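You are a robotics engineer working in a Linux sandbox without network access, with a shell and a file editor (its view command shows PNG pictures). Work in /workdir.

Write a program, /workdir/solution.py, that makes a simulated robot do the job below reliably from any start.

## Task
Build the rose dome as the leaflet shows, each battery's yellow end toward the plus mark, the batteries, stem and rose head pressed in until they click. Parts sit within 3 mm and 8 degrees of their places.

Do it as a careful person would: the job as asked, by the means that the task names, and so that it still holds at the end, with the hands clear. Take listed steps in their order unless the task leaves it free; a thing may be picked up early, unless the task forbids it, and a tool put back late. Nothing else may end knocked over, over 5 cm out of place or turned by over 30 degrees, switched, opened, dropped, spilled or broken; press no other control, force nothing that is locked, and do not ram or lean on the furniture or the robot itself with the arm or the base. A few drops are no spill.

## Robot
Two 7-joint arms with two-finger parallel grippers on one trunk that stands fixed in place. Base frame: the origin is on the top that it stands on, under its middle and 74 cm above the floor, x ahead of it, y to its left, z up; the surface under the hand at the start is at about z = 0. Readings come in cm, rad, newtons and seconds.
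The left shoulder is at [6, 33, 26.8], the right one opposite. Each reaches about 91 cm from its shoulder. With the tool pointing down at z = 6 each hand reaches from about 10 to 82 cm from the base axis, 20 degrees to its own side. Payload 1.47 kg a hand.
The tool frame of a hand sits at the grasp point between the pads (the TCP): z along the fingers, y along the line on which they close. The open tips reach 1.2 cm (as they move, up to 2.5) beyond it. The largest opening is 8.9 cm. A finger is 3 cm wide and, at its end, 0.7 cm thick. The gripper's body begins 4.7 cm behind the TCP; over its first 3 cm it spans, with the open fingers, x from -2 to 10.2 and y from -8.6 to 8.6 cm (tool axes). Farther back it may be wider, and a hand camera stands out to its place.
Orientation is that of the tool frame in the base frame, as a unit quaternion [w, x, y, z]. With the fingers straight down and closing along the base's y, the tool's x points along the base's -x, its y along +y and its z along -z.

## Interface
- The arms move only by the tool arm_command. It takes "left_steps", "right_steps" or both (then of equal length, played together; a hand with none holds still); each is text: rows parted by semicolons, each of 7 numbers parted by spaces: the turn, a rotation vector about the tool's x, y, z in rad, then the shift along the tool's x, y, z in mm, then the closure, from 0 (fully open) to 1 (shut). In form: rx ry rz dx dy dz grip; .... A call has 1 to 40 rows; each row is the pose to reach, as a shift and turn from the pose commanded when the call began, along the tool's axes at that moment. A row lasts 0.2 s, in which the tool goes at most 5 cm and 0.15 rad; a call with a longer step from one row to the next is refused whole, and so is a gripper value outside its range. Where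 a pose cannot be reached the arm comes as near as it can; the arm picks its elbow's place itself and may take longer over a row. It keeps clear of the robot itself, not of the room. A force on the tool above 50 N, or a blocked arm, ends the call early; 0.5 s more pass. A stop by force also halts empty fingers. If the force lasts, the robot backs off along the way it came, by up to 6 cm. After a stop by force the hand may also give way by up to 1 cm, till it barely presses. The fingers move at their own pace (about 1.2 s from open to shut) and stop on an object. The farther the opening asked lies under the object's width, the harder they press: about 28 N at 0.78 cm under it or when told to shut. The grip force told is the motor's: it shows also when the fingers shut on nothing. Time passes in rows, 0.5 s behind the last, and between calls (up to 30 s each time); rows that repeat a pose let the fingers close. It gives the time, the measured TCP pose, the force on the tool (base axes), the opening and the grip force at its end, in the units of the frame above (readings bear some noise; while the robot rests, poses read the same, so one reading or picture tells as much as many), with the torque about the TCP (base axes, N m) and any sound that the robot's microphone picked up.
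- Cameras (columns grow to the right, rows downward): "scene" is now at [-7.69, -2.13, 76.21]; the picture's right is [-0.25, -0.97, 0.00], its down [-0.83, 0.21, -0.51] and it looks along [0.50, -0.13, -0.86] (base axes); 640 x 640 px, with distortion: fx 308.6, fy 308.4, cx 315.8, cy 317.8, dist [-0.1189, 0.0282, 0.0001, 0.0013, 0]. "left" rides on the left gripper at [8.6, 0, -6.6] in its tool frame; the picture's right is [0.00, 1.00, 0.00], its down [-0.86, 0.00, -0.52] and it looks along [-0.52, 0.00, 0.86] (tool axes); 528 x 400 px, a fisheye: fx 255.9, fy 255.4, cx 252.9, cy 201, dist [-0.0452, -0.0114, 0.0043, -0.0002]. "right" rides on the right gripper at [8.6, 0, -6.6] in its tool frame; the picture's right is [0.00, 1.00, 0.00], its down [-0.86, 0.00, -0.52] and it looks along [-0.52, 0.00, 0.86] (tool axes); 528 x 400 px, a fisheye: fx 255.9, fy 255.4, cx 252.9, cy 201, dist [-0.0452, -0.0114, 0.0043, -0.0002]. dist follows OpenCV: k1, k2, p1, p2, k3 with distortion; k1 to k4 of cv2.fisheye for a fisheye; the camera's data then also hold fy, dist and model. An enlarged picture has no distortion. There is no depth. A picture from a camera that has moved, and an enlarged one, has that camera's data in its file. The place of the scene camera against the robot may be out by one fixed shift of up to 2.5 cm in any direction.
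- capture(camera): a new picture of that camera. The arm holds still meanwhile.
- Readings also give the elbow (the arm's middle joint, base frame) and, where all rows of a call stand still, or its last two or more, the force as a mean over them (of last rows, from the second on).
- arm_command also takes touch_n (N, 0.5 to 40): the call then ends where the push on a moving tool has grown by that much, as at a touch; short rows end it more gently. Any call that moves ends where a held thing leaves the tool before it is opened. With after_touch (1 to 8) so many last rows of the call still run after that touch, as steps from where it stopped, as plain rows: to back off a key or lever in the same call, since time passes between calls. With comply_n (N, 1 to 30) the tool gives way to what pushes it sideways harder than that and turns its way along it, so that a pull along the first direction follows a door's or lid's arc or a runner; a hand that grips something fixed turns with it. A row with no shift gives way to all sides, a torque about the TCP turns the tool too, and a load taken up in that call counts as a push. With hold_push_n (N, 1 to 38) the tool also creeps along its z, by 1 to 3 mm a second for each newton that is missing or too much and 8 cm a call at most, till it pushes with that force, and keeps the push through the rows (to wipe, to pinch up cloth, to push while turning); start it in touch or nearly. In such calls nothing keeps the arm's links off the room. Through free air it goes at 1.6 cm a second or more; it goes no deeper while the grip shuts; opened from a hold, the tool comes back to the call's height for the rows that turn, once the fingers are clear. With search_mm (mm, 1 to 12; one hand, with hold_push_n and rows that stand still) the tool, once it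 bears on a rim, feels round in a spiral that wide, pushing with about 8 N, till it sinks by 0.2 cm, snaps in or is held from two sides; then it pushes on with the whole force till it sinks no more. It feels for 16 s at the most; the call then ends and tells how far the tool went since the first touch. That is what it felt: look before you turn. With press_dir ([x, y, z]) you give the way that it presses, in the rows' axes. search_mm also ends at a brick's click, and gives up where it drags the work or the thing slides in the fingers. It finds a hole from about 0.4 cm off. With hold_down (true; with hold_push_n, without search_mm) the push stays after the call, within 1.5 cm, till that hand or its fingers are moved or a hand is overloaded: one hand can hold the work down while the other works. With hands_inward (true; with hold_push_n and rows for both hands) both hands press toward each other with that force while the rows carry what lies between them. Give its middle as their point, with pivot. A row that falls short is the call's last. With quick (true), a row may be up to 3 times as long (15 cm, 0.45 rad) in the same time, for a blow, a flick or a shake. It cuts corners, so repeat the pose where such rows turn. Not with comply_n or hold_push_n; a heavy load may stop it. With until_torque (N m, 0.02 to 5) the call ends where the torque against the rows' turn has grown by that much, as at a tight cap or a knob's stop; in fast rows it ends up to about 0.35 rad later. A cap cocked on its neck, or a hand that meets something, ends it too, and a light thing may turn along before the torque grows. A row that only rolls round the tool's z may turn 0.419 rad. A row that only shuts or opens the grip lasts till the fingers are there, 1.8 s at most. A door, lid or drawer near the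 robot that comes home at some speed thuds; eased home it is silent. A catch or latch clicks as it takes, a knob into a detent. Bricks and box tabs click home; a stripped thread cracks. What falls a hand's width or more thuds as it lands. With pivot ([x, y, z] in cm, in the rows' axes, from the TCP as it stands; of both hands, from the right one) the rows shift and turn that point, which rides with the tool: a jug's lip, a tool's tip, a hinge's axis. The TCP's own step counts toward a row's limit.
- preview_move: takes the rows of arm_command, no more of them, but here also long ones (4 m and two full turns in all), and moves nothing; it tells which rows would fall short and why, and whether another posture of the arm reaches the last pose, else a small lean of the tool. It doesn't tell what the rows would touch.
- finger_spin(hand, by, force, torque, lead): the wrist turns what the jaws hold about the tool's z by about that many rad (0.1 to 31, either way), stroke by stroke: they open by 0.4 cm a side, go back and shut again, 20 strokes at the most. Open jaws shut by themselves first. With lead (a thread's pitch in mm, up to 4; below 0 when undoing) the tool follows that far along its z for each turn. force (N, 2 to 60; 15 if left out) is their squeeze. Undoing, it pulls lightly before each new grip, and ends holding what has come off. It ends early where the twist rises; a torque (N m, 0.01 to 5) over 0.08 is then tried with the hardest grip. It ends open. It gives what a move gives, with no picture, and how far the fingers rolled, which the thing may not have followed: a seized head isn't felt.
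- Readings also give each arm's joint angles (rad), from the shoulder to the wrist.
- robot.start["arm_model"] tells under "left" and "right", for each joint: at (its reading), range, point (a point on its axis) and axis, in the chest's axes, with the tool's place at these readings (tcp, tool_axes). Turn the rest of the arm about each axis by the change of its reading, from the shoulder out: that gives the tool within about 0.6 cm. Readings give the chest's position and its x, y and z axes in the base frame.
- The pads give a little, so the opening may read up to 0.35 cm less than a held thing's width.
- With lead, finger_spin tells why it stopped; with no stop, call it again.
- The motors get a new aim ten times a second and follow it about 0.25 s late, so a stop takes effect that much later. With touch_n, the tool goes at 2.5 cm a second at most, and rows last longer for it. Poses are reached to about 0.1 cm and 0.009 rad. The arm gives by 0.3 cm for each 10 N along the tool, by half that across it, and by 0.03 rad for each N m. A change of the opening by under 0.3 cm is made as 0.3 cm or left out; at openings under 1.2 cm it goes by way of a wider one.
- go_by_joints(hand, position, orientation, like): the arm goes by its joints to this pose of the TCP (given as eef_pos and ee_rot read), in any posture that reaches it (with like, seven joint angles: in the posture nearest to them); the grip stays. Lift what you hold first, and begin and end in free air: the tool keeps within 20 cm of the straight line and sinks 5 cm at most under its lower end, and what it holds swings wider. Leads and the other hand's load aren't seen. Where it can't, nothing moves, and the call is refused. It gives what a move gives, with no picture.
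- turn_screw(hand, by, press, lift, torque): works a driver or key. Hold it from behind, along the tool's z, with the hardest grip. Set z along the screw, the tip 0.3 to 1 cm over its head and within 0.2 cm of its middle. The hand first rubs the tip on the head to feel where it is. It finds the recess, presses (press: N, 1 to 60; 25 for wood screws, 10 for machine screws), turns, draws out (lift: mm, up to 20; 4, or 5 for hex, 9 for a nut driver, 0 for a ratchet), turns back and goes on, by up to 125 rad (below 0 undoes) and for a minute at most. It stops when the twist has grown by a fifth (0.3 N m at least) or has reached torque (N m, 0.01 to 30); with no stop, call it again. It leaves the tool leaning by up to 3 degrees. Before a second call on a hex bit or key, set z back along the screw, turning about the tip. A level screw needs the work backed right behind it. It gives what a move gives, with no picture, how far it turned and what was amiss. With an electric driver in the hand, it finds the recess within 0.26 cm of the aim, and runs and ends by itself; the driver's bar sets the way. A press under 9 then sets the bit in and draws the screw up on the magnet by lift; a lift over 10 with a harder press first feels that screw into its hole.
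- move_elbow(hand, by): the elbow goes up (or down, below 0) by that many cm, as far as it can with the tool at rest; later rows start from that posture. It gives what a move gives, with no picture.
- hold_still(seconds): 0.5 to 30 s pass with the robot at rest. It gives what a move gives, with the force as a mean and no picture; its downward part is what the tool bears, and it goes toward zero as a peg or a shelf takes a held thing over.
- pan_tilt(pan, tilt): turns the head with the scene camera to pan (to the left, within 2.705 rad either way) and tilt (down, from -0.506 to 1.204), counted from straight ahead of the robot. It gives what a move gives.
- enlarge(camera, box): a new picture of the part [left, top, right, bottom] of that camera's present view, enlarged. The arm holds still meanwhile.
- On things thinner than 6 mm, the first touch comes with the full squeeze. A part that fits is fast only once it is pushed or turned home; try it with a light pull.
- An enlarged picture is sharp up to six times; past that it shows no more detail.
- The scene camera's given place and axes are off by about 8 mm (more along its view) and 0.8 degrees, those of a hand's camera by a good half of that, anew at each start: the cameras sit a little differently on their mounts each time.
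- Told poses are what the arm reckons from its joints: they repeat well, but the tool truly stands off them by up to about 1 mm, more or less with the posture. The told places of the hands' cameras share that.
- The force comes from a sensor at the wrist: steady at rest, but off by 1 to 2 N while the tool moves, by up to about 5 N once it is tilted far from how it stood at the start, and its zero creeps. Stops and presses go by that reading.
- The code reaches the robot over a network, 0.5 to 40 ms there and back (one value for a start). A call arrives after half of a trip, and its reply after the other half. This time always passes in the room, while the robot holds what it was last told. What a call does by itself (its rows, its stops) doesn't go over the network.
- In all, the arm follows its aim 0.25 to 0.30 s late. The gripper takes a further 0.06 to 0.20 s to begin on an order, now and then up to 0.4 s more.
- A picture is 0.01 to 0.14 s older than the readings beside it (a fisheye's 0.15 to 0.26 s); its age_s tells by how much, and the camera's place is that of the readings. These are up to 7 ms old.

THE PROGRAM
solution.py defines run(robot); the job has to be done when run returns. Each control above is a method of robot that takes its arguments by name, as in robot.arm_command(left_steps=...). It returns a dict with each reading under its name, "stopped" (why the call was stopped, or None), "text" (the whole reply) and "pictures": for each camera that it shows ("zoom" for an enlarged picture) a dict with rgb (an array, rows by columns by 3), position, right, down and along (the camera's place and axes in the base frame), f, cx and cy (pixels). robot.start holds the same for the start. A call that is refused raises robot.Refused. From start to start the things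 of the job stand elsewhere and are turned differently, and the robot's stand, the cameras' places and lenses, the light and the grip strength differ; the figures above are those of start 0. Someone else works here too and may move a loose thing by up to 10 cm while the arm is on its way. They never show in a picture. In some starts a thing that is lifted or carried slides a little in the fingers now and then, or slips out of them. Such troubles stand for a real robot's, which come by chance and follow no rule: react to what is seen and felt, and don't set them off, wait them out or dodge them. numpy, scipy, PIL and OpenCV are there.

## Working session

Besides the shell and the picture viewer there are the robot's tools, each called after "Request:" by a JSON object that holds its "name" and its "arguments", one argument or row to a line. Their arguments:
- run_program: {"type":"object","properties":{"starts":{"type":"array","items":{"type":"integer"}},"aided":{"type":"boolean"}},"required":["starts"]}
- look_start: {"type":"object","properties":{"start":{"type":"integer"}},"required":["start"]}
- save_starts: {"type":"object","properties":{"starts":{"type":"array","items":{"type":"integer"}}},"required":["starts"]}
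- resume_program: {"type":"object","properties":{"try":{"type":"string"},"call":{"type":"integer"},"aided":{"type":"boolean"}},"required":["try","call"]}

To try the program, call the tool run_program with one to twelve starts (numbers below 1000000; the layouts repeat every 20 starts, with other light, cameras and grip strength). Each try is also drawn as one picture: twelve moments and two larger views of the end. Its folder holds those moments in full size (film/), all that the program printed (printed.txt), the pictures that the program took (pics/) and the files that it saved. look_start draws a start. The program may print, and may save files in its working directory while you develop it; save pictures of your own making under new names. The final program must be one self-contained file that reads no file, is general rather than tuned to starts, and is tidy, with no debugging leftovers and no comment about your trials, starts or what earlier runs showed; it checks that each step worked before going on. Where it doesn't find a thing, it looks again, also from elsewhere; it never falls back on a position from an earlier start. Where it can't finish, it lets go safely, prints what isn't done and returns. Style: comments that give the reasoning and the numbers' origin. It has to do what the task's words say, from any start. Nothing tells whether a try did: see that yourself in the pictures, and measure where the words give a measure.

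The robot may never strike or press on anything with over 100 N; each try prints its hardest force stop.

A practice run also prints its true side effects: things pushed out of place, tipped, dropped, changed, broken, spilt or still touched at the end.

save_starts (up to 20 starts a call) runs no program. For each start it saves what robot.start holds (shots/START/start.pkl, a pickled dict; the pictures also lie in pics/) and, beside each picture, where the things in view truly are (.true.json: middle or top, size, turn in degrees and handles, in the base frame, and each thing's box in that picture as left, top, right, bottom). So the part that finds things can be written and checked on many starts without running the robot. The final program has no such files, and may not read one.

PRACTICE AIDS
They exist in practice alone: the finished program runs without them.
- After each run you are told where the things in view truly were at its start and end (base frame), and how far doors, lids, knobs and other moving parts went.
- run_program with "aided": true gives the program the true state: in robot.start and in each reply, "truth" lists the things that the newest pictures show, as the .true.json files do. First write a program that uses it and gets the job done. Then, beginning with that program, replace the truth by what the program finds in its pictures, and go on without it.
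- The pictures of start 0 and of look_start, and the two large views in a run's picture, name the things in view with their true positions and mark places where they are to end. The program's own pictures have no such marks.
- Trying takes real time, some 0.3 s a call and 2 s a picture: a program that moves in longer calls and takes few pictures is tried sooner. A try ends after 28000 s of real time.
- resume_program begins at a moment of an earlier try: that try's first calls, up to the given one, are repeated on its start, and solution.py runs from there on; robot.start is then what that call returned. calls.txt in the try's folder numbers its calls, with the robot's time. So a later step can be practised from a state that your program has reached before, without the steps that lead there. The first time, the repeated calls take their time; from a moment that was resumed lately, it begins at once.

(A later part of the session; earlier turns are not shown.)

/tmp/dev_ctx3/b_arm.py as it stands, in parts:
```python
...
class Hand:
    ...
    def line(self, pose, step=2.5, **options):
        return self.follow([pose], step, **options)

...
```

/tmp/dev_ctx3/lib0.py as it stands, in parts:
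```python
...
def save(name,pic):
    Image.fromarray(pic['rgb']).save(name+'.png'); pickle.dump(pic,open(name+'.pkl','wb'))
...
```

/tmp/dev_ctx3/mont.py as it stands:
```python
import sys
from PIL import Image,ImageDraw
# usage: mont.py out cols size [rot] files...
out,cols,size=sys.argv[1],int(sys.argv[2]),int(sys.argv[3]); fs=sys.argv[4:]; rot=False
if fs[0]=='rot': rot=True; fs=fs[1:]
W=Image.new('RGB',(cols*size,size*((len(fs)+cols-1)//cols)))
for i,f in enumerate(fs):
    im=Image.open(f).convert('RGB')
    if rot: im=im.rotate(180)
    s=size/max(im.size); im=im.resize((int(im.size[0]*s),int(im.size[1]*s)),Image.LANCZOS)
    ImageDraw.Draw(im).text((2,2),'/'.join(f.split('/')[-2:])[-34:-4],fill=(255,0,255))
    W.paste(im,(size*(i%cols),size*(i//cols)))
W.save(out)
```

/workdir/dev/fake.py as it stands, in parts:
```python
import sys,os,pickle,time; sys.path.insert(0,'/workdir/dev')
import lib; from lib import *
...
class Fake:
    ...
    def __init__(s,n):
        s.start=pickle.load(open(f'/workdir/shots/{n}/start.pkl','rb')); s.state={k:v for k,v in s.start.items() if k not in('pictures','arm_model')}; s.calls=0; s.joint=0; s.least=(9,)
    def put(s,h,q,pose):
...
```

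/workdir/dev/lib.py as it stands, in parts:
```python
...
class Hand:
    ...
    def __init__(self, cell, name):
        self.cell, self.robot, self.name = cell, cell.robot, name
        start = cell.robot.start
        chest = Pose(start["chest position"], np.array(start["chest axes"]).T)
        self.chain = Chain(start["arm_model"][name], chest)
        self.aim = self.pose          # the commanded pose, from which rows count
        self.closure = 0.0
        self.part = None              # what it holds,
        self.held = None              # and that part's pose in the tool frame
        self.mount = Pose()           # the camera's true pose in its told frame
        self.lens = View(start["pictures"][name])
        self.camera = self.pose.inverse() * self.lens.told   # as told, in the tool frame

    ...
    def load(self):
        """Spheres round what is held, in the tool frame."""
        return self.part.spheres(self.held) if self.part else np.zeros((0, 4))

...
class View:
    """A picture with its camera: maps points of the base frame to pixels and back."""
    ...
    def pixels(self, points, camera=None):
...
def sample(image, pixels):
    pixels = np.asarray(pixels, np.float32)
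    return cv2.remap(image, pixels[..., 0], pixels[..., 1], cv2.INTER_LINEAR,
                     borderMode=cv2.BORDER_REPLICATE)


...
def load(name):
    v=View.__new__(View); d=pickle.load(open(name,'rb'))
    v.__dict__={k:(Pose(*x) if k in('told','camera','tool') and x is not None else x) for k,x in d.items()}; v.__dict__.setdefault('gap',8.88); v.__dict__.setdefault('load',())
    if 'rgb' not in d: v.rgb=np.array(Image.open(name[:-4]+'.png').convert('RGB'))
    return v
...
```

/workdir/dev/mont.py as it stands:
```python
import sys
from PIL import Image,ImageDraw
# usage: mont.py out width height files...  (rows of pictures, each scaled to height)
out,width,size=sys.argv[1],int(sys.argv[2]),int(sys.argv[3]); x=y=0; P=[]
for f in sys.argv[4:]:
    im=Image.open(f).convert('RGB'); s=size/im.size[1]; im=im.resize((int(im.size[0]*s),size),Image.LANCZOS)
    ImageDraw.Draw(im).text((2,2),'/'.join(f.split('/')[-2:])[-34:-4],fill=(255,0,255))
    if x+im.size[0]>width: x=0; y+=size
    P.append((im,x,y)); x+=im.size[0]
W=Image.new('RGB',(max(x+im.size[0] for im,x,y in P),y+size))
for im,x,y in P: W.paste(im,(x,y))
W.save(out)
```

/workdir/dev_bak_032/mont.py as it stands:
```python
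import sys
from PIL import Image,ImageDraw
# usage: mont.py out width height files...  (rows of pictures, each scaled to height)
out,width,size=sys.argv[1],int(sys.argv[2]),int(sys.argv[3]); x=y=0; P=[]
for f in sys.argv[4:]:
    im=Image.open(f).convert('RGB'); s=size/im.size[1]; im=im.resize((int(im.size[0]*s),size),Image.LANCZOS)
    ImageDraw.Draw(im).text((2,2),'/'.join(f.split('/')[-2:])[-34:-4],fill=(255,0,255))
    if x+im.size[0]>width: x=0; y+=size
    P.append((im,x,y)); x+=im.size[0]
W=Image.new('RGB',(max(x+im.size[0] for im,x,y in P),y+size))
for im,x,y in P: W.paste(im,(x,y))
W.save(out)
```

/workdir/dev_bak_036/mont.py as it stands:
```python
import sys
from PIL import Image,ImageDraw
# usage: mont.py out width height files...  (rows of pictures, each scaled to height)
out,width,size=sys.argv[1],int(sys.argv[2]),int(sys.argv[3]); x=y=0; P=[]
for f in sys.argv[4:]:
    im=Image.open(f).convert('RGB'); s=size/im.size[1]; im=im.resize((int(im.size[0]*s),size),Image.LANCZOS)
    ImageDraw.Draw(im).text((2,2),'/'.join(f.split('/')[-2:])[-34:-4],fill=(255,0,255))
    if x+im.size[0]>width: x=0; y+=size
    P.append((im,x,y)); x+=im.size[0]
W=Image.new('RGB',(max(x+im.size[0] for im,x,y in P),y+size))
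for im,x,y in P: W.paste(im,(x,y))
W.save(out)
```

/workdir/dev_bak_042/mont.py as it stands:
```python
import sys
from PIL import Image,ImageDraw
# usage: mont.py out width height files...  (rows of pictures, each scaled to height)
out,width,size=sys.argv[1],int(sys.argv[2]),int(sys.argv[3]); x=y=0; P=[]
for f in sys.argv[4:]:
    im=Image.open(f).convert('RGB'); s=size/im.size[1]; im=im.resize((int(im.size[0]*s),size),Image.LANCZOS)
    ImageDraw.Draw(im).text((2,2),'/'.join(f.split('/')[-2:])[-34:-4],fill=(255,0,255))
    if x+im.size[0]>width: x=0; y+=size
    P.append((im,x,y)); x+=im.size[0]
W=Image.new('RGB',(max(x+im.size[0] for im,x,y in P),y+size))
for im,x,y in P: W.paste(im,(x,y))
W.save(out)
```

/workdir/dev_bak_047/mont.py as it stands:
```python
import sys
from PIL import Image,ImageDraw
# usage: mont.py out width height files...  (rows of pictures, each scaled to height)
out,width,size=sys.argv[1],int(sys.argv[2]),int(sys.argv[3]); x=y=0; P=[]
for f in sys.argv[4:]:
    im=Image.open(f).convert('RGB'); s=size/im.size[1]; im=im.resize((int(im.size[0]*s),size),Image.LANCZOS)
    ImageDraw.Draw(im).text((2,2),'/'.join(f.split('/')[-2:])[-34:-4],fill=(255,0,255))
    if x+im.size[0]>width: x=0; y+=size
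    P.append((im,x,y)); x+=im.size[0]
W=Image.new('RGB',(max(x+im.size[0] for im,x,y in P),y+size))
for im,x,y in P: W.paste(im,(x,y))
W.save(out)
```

```bash
cd /workdir; grep -E "^(=====|TROUBLE|TRUE|size up|turned over|tipped|STOP|TRAVEL|SHORT|SLIP|DROPPED|refused|closed)" runs/048_start1008/log.txt | cut -c1-190 | head -90; wc -l runs/048_start1008/log.txt
```

```text
===== bow 116.6
closed 2.2 8.2 off [0.01 0.02 0.04] F [0.2 0.2 0.4]
DROPPED bow [ 32.54 -14.83  16.5 ] [ 1.19  0.23 -0.  ]
size up bow [ 28.45 -23.36   2.58] tilt 143 score 0.43
TRUE bow ([28.5, -22.7, 1.4], 144)
TROUBLE Trouble('the fingers met something on their way down')
TROUBLE Trouble('the fingers met something on their way down')
TROUBLE Trouble('the fingers met something on their way down')
===== sepal star 275.1
closed 3.46 27.8 off [ 0.01  0.01 -0.02] F [ 0.  -0.3  0. ]
DROPPED sepal star [28.24 17.43 11.83] [ 0.47 -0.22  0.  ]
SHORT [30.02 17.17 18.04] [31.92 18.8  21.  ] [ 0.94  1.1   0.3   0.52  0.01  2.12 -0.36] [6.68] [ 0.2 -0.5 -0.1] ['clock: 321.4', 'right hand out of reach, approached as far as the arm can:
size up sepal star [21.21 26.    1.02] tilt 174 score 0.47
TRUE sepal star ([21.2, 25.7, 0.5], 178)
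closed 1.37 27.8 off [0.09 0.05 0.09] F [ 0.6 -0.5  2.4]
turned over 99.9704009206249 [ 29.96 -44.95   2.14]
size up sepal star [ 29.88 -43.5    1.18] tilt 176 score 0.51
TRUE sepal star ([30.0, -43.6, 0.5], 178)
closed 1.25 28.0 off [0.09 0.   0.08] F [ 0.5 -0.3  1.9]
refused right [ 29.83 -46.03   9.76] [ 42.4  -52.19   7.94] [-0.74 -0.19 -0.03  2.67  0.43  1.04  0.64] [-1.09  0.62  0.3   1.85  0.48  1.49 -2.59]
SLIP sepal star [ 37.98 -48.31   7.64] 0.0 20.6 stopped in row 21 (right hand): the held thing left the tool; the commanded pose is now the measured one
TROUBLE Lost('the sepal star has slipped out of the fingers')
size up sepal star [ 42.34 -42.67  -0.12] tilt 2 score 0.54
TRUE sepal star ([42.2, -42.6, 0.6], 0)
TROUBLE none: RECOVERED sepal star
===== leaf trio 486.2
closed 5.02 27.1 off [0.02 0.   0.01] F [-0.2 -0.6 -0.1]
DROPPED leaf trio [27.63 17.36 16.46] [-1.16 -0.6  -0.  ]
size up leaf trio [34.77  5.92  4.22] tilt 53 score 0.14
size up leaf trio [38.78  6.34  4.17] tilt 176 score 0.14
size up leaf trio [35.02  5.28  4.46] tilt 60 score 0.14
size up leaf trio [34.64  6.34  4.22] tilt 46 score 0.12
size up leaf trio [38.53  6.35  4.49] tilt 174 score 0.14
size up leaf trio [36.52  7.3   4.21] tilt 54 score 0.13
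size up leaf trio [31.77 31.95  0.75] tilt 34 score 0.14
refused left [11.66  9.57 22.12] [11.57 14.85  9.  ] [-0.12 -1.42  0.77  2.64  0.89  1.92 -0.67] [ 0.21 -1.9   1.21  3.03  1.25  1.94 -0.02]
size up leaf trio [10.99 12.4   1.25] tilt 24 score 0.15
size up leaf trio [35.57  6.47  2.52] tilt 5 score 0.17
size up leaf trio [26.03 25.29 -0.59] tilt 6 score 0.18
size up leaf trio [34.78  2.3   2.89] tilt 25 score 0.16
size up leaf trio [ 39.03 -62.44   0.23] tilt 26 score 0.07
size up leaf trio [38.69  6.63  4.18] tilt 176 score 0.14
size up leaf trio [34.59  4.2   4.44] tilt 56 score 0.16
refused left [15.63  5.85 15.53] [11.25 13.    9.  ] [ 0.59 -0.66  0.57  2.76  0.51  1.02 -0.39] [ 0.48 -1.25  1.04  3.03  1.01  1.3   0.21]
size up leaf trio [10.34 12.38  1.17] tilt 25 score 0.16
size up leaf trio [22.91 -4.12 -0.27] tilt 22 score 0.14
size up leaf trio [ 51.1  -20.44   1.85] tilt 51 score 0.06
refused left [11.89  3.37 30.36] [11.17 12.54  9.  ] [ 0.35 -0.93  0.55  2.44  0.69  1.54 -0.31] [ 0.39 -1.36  1.12  3.    1.09  1.42  0.6 ]
size up leaf trio [11.03 12.47  1.09] tilt 23 score 0.16
size up leaf trio [36.93  7.43  4.44] tilt 175 score 0.16
size up leaf trio [34.41  4.39  4.35] tilt 57 score 0.18
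size up leaf trio [49.99  4.15  2.95] tilt 53 score 0.16
size up leaf trio [26.07 25.28 -0.57] tilt 7 score 0.17
refused left [15.85  8.45 16.16] [10.18 10.68  9.  ] [ 0.08 -1.04  0.86  2.75  0.87  1.41 -0.9 ] [ 0.32 -1.44  1.19  2.94  1.18  1.52  0.53]
size up leaf trio [11.08 11.52  1.57] tilt 28 score 0.16
size up leaf trio [35.1   3.44  3.34] tilt 23 score 0.13
size up leaf trio [35.78  5.19  2.73] tilt 21 score 0.12
size up leaf trio [34.99  2.93  3.85] tilt 176 score 0.19
size up leaf trio [ 52.67 -58.44   0.68] tilt 25 score 0.00
size up leaf trio [ 72.24 -58.36   1.75] tilt 169 score 0.10
TRAVEL STOPPED right stopped (right hand): the force on the tool passed its limit at 63 N (the readings are from after the stop); the commanded pose is now the measured one [ 52.95 -82.57   
TRAVEL STOPPED right stopped (right hand): the force on the tool passed its limit at 61 N (the readings are from after the stop); the commanded pose is now the measured one [ 51.46 -81.61   
TRAVEL STOPPED right stopped (right hand): the force on the tool passed its limit at 81 N (the readings are from after the stop); the commanded pose is now the measured one [ 51.18 -81.23   
TRAVEL STOPPED right stopped (right hand): the force on the tool passed its limit at 107 N (the readings are from after the stop); the commanded pose is now the measured one [ 44.89 -84.42  
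size up leaf trio [ 29.13 -96.1    1.69] tilt 170 score 0.12
size up leaf trio [ 12.8  -13.37  -1.13] tilt 4 score 0.10
size up leaf trio [ 12.88 -17.24   2.03] tilt 49 score 0.11
size up leaf trio [28.65 39.6  -0.06] tilt 3 score 0.37
TRUE leaf trio ([11.9, 23.9, 0.9], 180)
closed 2.39 27.7 off [ 0.02 -0.03 -0.  ] F [ 0.1 -0.2  0.6]
TROUBLE Traceback (most recent call last):
===== light ring 2221.9
closed 4.56 27.2 off [-0.02  0.03  0.  ] F [ 0.2 -0.1 -0.8]
DROPPED light ring [27.59 17.48 11.76] [-0.79  0.18  0.  ]
size up light ring [33.72 23.66  1.09] tilt 180 score 0.70
TRUE light ring None
closed 4.26 27.0 off [0.   0.07 0.01] F [ 0.2  0.3 -0.8]
turned over 99.5091712943149 [ 30.06 -47.33   2.25]
size up light ring [ 44.02 -26.64   1.22] tilt 177 score 0.04
size up light ring [ 52.01 -29.7    3.68] tilt 90 score 0.17
size up light ring [ 51.05 -24.64   1.3 ] tilt 175 score 0.03
size up light ring [ 28.46 -46.44   1.05] tilt 176 score 0.06
size up light ring [ 52.14 -29.11   2.73] tilt 84 score 0.15
size up light ring [ 53.14 -24.18   1.14] tilt 179 score 0.02
size up light ring [ 42.4  -34.74   1.37] tilt 178 score 0.06
size up light ring [ 44.14 -29.31   1.11] tilt 178 score 0.04
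size up light ring [ 44.74 -29.9    1.24] tilt 179 score 0.03
size up light ring [39.45  5.03  4.63] tilt 89 score 0.21
size up light ring [34.15  5.54  3.57] tilt 172 score 0.13
refused right [ 29.71 -46.77   8.96] [ 25.18 -46.94   9.  ] [-0.61 -0.44  0.09  2.9   0.07  0.68 -1.05] [-1.56 -1.08  1.09  2.94  1.    1.18  0.16]
1493 runs/048_start1008/log.txt
```

```bash
cd /workdir; grep -E "TRAVEL STOPPED" runs/048_start1008/log.txt | sed 's/.*limit at//; s/(the readings.*one//' | cut -c1-120; grep -E "^(=====|TROUBLE|TRUE|size up|turned over|tipped|STOP|TRAVEL|SHORT|SLIP|DROPPED|closed|held|lowered|inspect|gauge|plan)" runs/048_start1113/log.txt | grep -vE "size up.*score 0\.[012]" | cut -c1-170 | head -100
```

```text
 63 N  [ 52.95 -82.57   7.9 ] [ 28.89 -99.36   9.  ]
 61 N  [ 51.46 -81.61   7.54] [ 32.47 -90.86   9.  ]
 81 N  [ 51.18 -81.23   7.72] [  28.44 -101.82    9.  ]
 107 N  [ 44.89 -84.42   7.74] [ 30.95 -88.05   9.  ]
===== light ring 115.8
plan light ring 20 [(2.4, 'r', 0.22, 0.69), (3.3, 'r', 0.22, 0.69), (3.8, 'r', -0.22, 0.69)]
plan light ring 18 [(2.8, 'r', 0.22, 0.69), (3.1, 'r', 0.22, 0.69), (3.5, 'r', -0.22, 0.69)]
gauge [55.36 23.9   0.01] moved [ 0.05 -0.21  0.01] yaw 6.3 tilt 0.0 score 1.00
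closed 4.55 27.2 off [ 0.02 -0.   -0.03] F [ 0.  -0.6  0.5]
DROPPED light ring [50.01 24.95 16.38] [-0.84  0.02 -0.  ]
size up light ring [57.49 34.12  1.03] tilt 180 score 0.77
TRUE light ring ([57.6, 34.0, 0.6], 180)
plan light ring 13 [(9.4, 'l', 0.85, 0.51), (9.8, 'l', 0.85, 0.5), (9.9, 'l', 0.85, 0.5)]
gauge [57.51 34.17  0.98] moved [ 0.02  0.04 -0.05] yaw 28.1 tilt 179.6 score 0.85
closed 4.53 27.7 off [0.03 0.01 0.12] F [-1.2 -0.5  3.9]
lowered [-0.04 -0.04  0.11] F [-0.6 -0.2  0.1] M [0.01, -0.02, -0.01] 4.44 3
turned over 99.66971666689645 [39.97  4.97  2.4 ]
TRUE light ring ([39.7, 4.8, 2.1], 90)
TROUBLE Trouble('the light ring is nowhere to be seen')
TRUE light ring ([39.7, 4.8, 2.1], 90)
TROUBLE Trouble('the light ring is nowhere to be seen')
TRUE light ring ([39.7, 4.8, 2.1], 90)
TROUBLE Trouble('the light ring is nowhere to be seen')
===== bow 2411.6
plan bow 10 [(3.5, 'r', -0.0, 0.65), (3.8, 'r', 0.22, 0.69), (4.7, 'r', -0.0, 0.65)]
plan bow 10 [(3.2, 'r', -0.0, 0.65), (3.5, 'r', 0.22, 0.69), (4.2, 'r', -0.0, 0.65)]
gauge [ 37.56 -38.34   0.  ] moved [-0.05 -0.08  0.  ] yaw 18.5 tilt 0.0 score 0.77
closed 2.16 11.1 off [-0.01  0.01 -0.02] F [0.1 0.2 0.7]
DROPPED bow [ 34.7  -37.72  14.75] [-0.78 -0.43 -0.  ]
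size up bow [ 31.8  -34.21   0.03] tilt 1 score 0.68
TRUE bow ([31.7, -34.3, 1.4], 0)
plan bow 20 [(3.2, 'l', -0.22, 0.7), (3.5, 'l', 0.22, 0.7), (4.9, 'r', -0.0, 0.66)]
plan bow 20 [(2.4, 'l', -0.22, 0.69), (3.0, 'l', 0.22, 0.69), (4.3, 'l', -0.42, 0.7)]
gauge [ 31.69 -34.21  -0.06] moved [-0.1  -0.   -0.06] yaw 111.1 tilt 0.0 score 0.81
closed 2.21 9.2 off [-0.01 -0.03  0.02] F [-0.2  0.3  1.1]
DROPPED bow [ 32.66 -35.02  13.88] [-1.21 -0.03 -0.  ]
size up bow [ 39.04 -34.06   2.53] tilt 144 score 0.56
TRUE bow ([38.6, -34.9, 1.4], 144)
plan bow 8 [(2.2, 'r', -1.1, 2.56), (4.6, 'r', -0.8, 2.63), (5.2, 'r', 1.4, 2.27)]
gauge [ 39.17 -33.92   2.37] moved [ 0.14  0.15 -0.15] yaw -16.5 tilt 143.8 score 0.55
closed 2.28 10.5 off [0.03 0.04 0.2 ] F [0.3 0.7 6.3]
lowered [-0.04  0.08  0.13] F [0.1 0.2 0. ] M [-0.08, -0.02, -0.08] 2.23 3
turned over 59.607895311270354 [ 39.97 -47.42   3.22]
size up bow [ 43.08 -43.55   2.52] tilt 143 score 0.52
TRUE bow ([42.6, -44.3, 1.4], 144)
plan bow 7 [(1.6, 'r', -1.1, 2.55), (3.9, 'r', -0.8, 2.62), (4.4, 'r', 1.4, 2.26)]
gauge [ 43.13 -43.52   2.47] moved [ 0.04  0.03 -0.04] yaw -37.4 tilt 143.3 score 0.50
closed 2.21 9.1 off [0.05 0.04 0.19] F [0.3 0.2 0.8]
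lowered [-0.02  0.02 -0.12] F [-0.4  0.2  0.3] M [-0.09, 0.0, -0.06] 2.23 3
turned over 59.926408312335056 [ 39.98 -44.98   2.96]
size up bow [ 42.7  -37.56   2.54] tilt 144 score 0.52
TRUE bow ([42.4, -38.4, 1.4], 144)
plan bow 7 [(1.2, 'r', -1.1, 2.58), (3.2, 'r', -0.8, 2.65), (4.8, 'r', 1.4, 2.29)]
gauge [ 42.74 -37.45   2.44] moved [ 0.05  0.11 -0.11] yaw -6.9 tilt 144.3 score 0.51
closed 2.23 7.5 off [ 0.13 -0.04  0.25] F [ 2.7 -0.8  4.1]
lowered [0.   0.02 0.16] F [-0.2  0.1  0. ] M [-0.11, -0.02, -0.09] 2.23 3
turned over 59.75196107884756 [ 42.51 -47.48   3.26]
size up bow [ 45.98 -41.35   2.53] tilt 144 score 0.51
TRUE bow ([45.6, -42.2, 1.4], 144)
plan bow 4 [(1.0, 'r', -1.1, 2.58), (3.3, 'r', 1.4, 2.29), (4.2, 'r', -0.8, 2.64)]
gauge [ 46.02 -41.25   2.43] moved [ 0.05  0.1  -0.1 ] yaw -16.5 tilt 144.0 score 0.53
closed 2.21 10.5 off [ 0.1  -0.13  0.24] F [ 1.  -1.2  6. ]
lowered [0.1  0.04 0.5 ] F [ 0.3  0.3 -0.4] M [-0.05, 0.01, -0.04] 2.21 3
turned over 59.67124767749192 [ 40.11 -44.96   3.6 ]
size up bow [ 41.92 -48.93   0.02] tilt 1 score 0.70
TRUE bow ([41.9, -49.0, 1.4], 0)
TROUBLE none: RECOVERED bow
===== stem 2794.0
plan stem 48 [(1.9, 'l', -0.0, 0.97), (1.9, 'l', -0.0, 0.99), (1.9, 'l', -0.0, 0.98)]
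plan stem 47 [(1.7, 'l', -0.0, 1.07), (1.7, 'l', -0.0, 1.06), (1.7, 'l', -0.0, 1.06)]
gauge [43.57 41.34  1.13] moved [-0.06 -0.13 -0.07] yaw -0.0 tilt 0.0 score 0.96
closed 0.6 27.2 off [-0.01  0.02  0.03] F [0.  0.4 1.7]
DROPPED stem [ 35.59 -30.59  10.03] [-0.12 -0.86 -0.  ]
size up stem [ 41.22 -14.67   2.53] tilt 90 score 0.37
TRUE stem ([52.8, -13.4, 0.5], 94)
plan stem 0 []
plan stem 0 []
plan stem 0 []
plan stem 0 []
plan stem 0 []
plan stem 0 []
TROUBLE Trouble('no hand has room to take it and build it in')
plan stem 0 []
plan stem 0 []
plan stem 0 []
plan stem 0 []
plan stem 0 []
plan stem 0 []
TROUBLE Trouble('no hand has room to take it and build it in')
plan stem 0 []
plan stem 0 []
plan stem 0 []
plan stem 0 []
plan stem 0 []
plan stem 0 []
TROUBLE Trouble('no hand has room to take it and build it in')
===== leaf pair 2891.4
plan leaf pair 3 [(6.0, 'l', -0.42, 1.4), (6.2, 'l', 0.42, 1.4), (7.4, 'l', -0.6, 1.2)]
plan leaf pair 3 [(6.0, 'l', -0.42, 1.4), (6.1, 'l', 0.42, 1.4), (7.6, 'l', -0.6, 1.2)]
gauge [24.63 38.06 -0.09] moved [ 0.05 -0.01 -0.09] yaw 131.6 tilt 0.0 score 0.65
closed 1.36 27.9 off [ 0.01 -0.06 -0.02] F [-0.1  0.5  0.7]
DROPPED leaf pair [ 32.98 -30.03  11.16] [0.39 0.68 0.  ]
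size up leaf pair [ 27.37 -32.25   1.77] tilt 178 score 0.64
TRUE leaf pair ([27.3, -32.4, 0.9], 178)
```

```bash
cd /workdir; tail -12 runs/048_start1113/log.txt | cut -c1-220; grep -n -A8 "Traceback" runs/048_start1008/log.txt | cut -c1-160 | head -12; ls runs/048_start1113/s*rest_ring* | head -4; ls runs/048_start1113/s*rest_stem* ; ls runs/048_start1008/s*rest_trio* | head -2; python3 dev/mont.py /tmp/m.png 1800 450 start0/pics/000_scene.png runs/048_start1008/pics/000_scene.png runs/048_start1113/pics/000_scene.png runs/047_start134/pics/000_scene.png $(ls runs/048_start1113/s*rest_stem* | head -1) $(ls runs/048_start1008/s*_find.jpg | sed -n '5,8p') 2>&1 | tail -1
```

```text
 [ 24.31 -45.44   1.  ]
 [ 51.77 -13.68   1.  ]
 [ 40.06 -11.9    3.4 ]
 [ 37.23  -9.21   3.4 ]]
  rest 0 0 0.14 tilt 4
  rest 180 0 0.18 tilt 179
  rest 71 0.0 0.60 tilt 72
  [155_rest_pair cpu 1048]
size up leaf pair [ 23.88 -44.24   0.72] tilt 72 score 0.60
TRUE leaf pair ([23.9, -45.2, 1.0], 71)
TROUBLE Trouble('no hand has room to tip it upright')
END 3193.2
478:TROUBLE Traceback (most recent call last):
479-  File "solution.py", line 2453, in experiment
480-    hand=j.take(part,j.ways_aside)
481-  File "solution.py", line 2066, in take
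482-    raise Trouble(f"the fingers closed to {hand.gap:.1f} cm, and not on it")
483-<run_path>.Trouble: the fingers closed to 2.4 cm, and not on it
484-
485-===== light ring 2221.9
486-plan light ring 57 [(2.6, 'r', -0.0, 0.66), (2.6, 'r', -0.0, 0.66), (2.7, 'r', 0.22, 0.69)]
runs/048_start1113/s008_rest_ring.jpg
runs/048_start1113/s016_rest_ring.jpg
runs/048_start1113/s017_rest_ring.jpg
runs/048_start1113/s018_rest_ring.jpg
runs/048_start1113/s141_rest_stem.jpg
runs/048_start1008/s025_rest_trio.jpg
runs/048_start1008/s026_rest_trio.jpg
```

View /tmp/m.png

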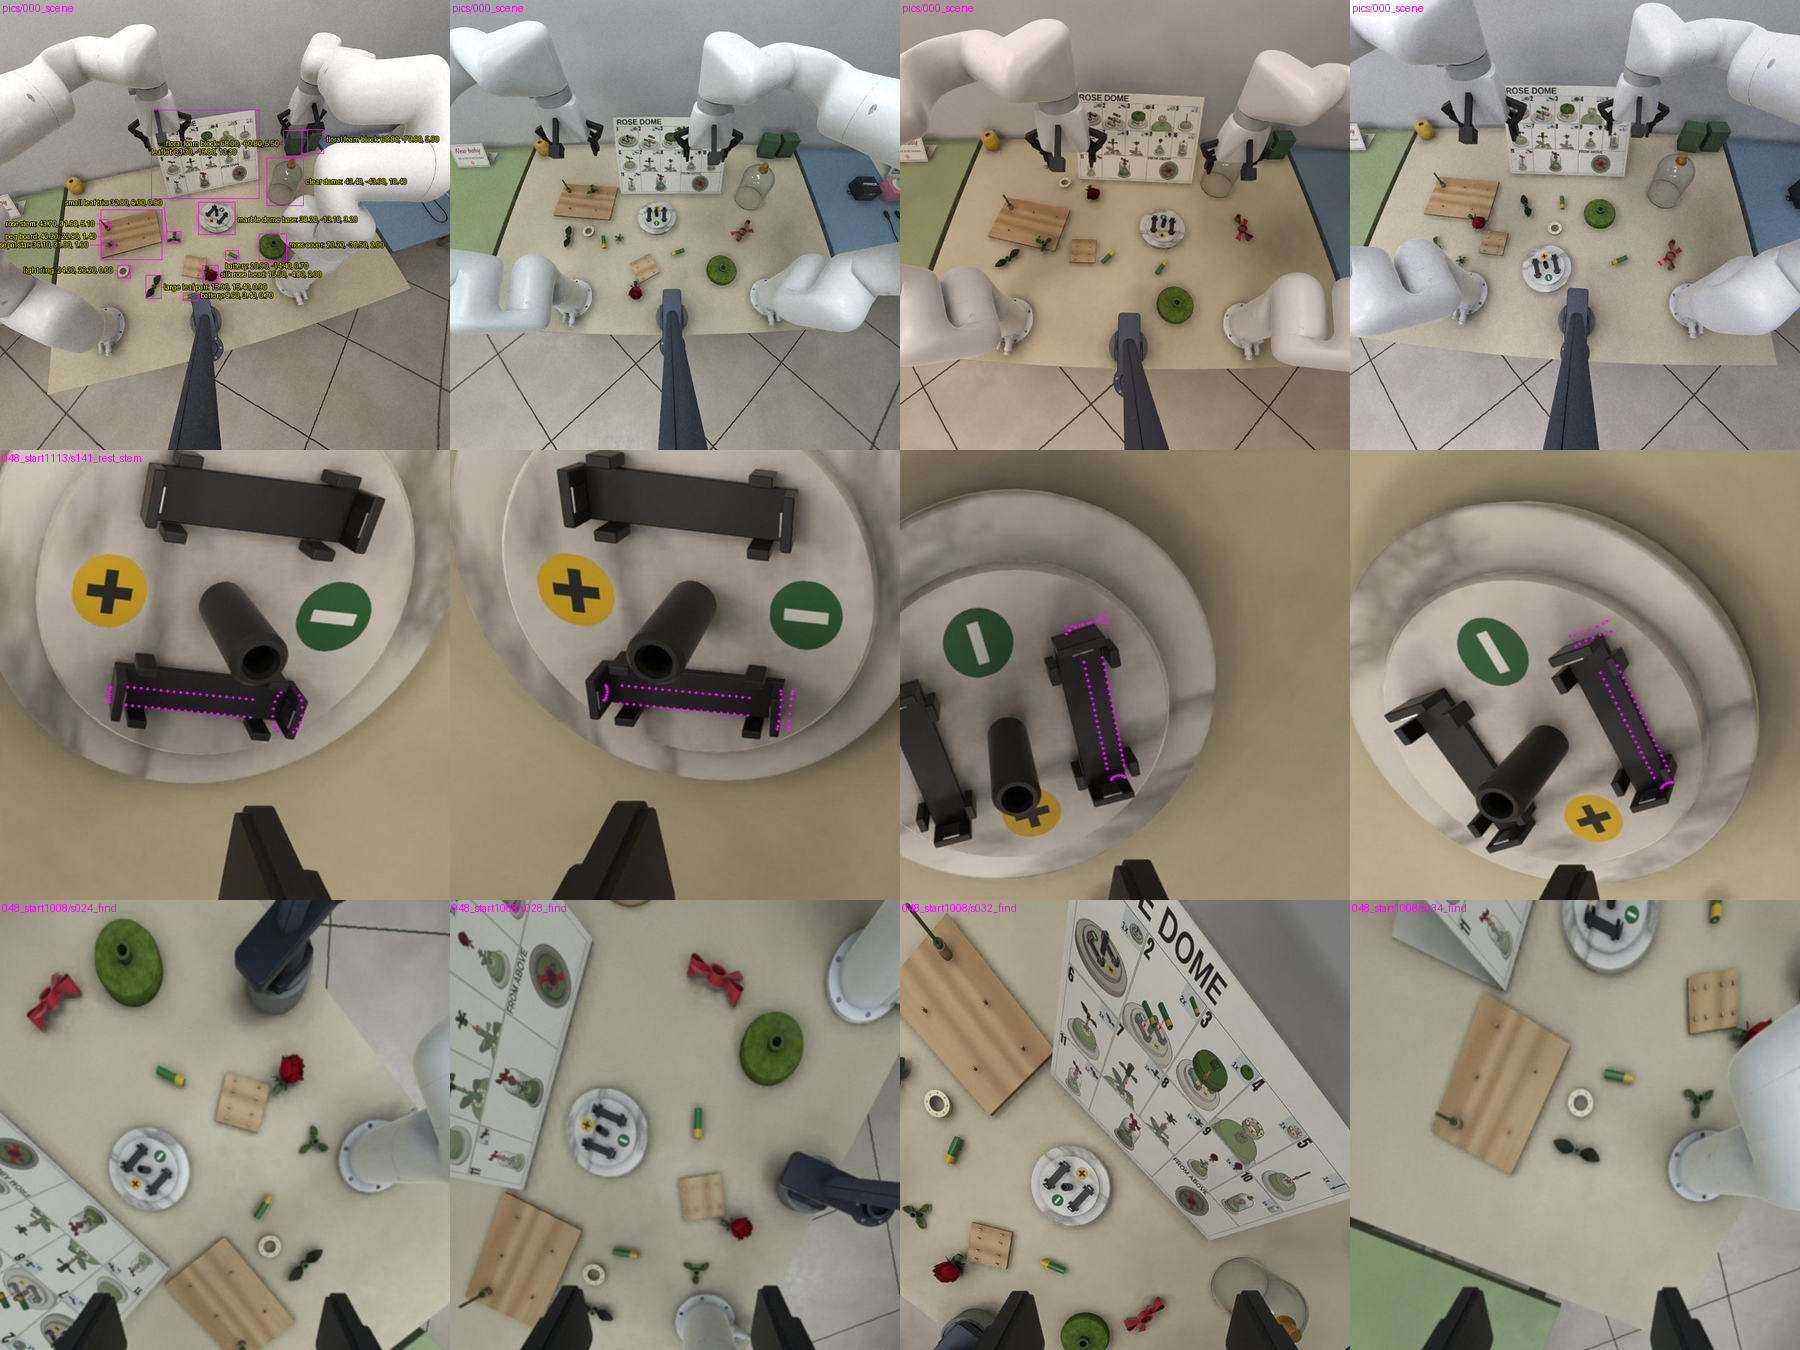

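```bash
cd /workdir; ls shots | head -30 | tr '\n' ' '; cat > /tmp/room.py <<'EOF'
import sys,glob,pickle,json
sys.path.insert(0,'/workdir/dev')
from lib import *
ims=[]
for n in range(20):
    fs=glob.glob(f'/workdir/shots/{n}/**/*scene*.true.json',recursive=True)
    if not fs: continue
    T=json.load(open(fs[0])); T=T if isinstance(T,list) else list(T.values())[0]
    g=lambda k:[t.get('centre',t.get('middle')) for t in T if k in t['name']]
    ys=[t.get('centre',t.get('middle')) for t in T if not any(k in t['name'] for k in('foam','leaflet'))]
    L=g('leaflet')[0]
    print(n,'leaflet',L[:2],'foam',[(f[0],round(f[1]-L[1],1)) for f in g('foam')],'parts y-L %.0f..%.0f'%(min(p[1] for p in ys)-L[1],max(p[1] for p in ys)-L[1]), 'far',[(p[0],round(p[1]-L[1])) for p in ys if p[0]>54 and abs(p[1]-L[1])>33])
    if n in(8,14,13):
        v=View(pickle.load(open(f'/workdir/shots/{n}/start.pkl','rb'))['pictures']['scene'])
        G=np.mgrid[90:-20:-.2,110:-110:-.2,0:1][...,0].transpose(1,2,0)+[0,L[1],0]
        im=sample(v.rgb,v.pixels(G)).copy()
        for y in range(-100,101,20): cv2.line(im,((110-y)*5,0),((110-y)*5,550),(255,0,255),1); cv2.putText(im,str(y),((110-y)*5+2,540),0,.5,(255,0,0),2)
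        for x in range(0,81,20): cv2.line(im,(0,(90-x)*5),(1100,(90-x)*5),(255,0,255),1)
        ims.append(im)
Image.fromarray(np.vstack(ims)).save('/tmp/m.png')
EOF
python3 /tmp/room.py
```

```text
0 1 10 11 12 13 14 15 16 17 18 19 2 3 4 5 6 7 8 9 Traceback (most recent call last):
  File "/tmp/room.py", line 10, in <module>
    ys=[t.get('centre',t.get('middle')) for t in T if not any(k in t['name'] for k in('foam','leaflet'))]
                                                 ^
TypeError: 'float' object is not iterable
```

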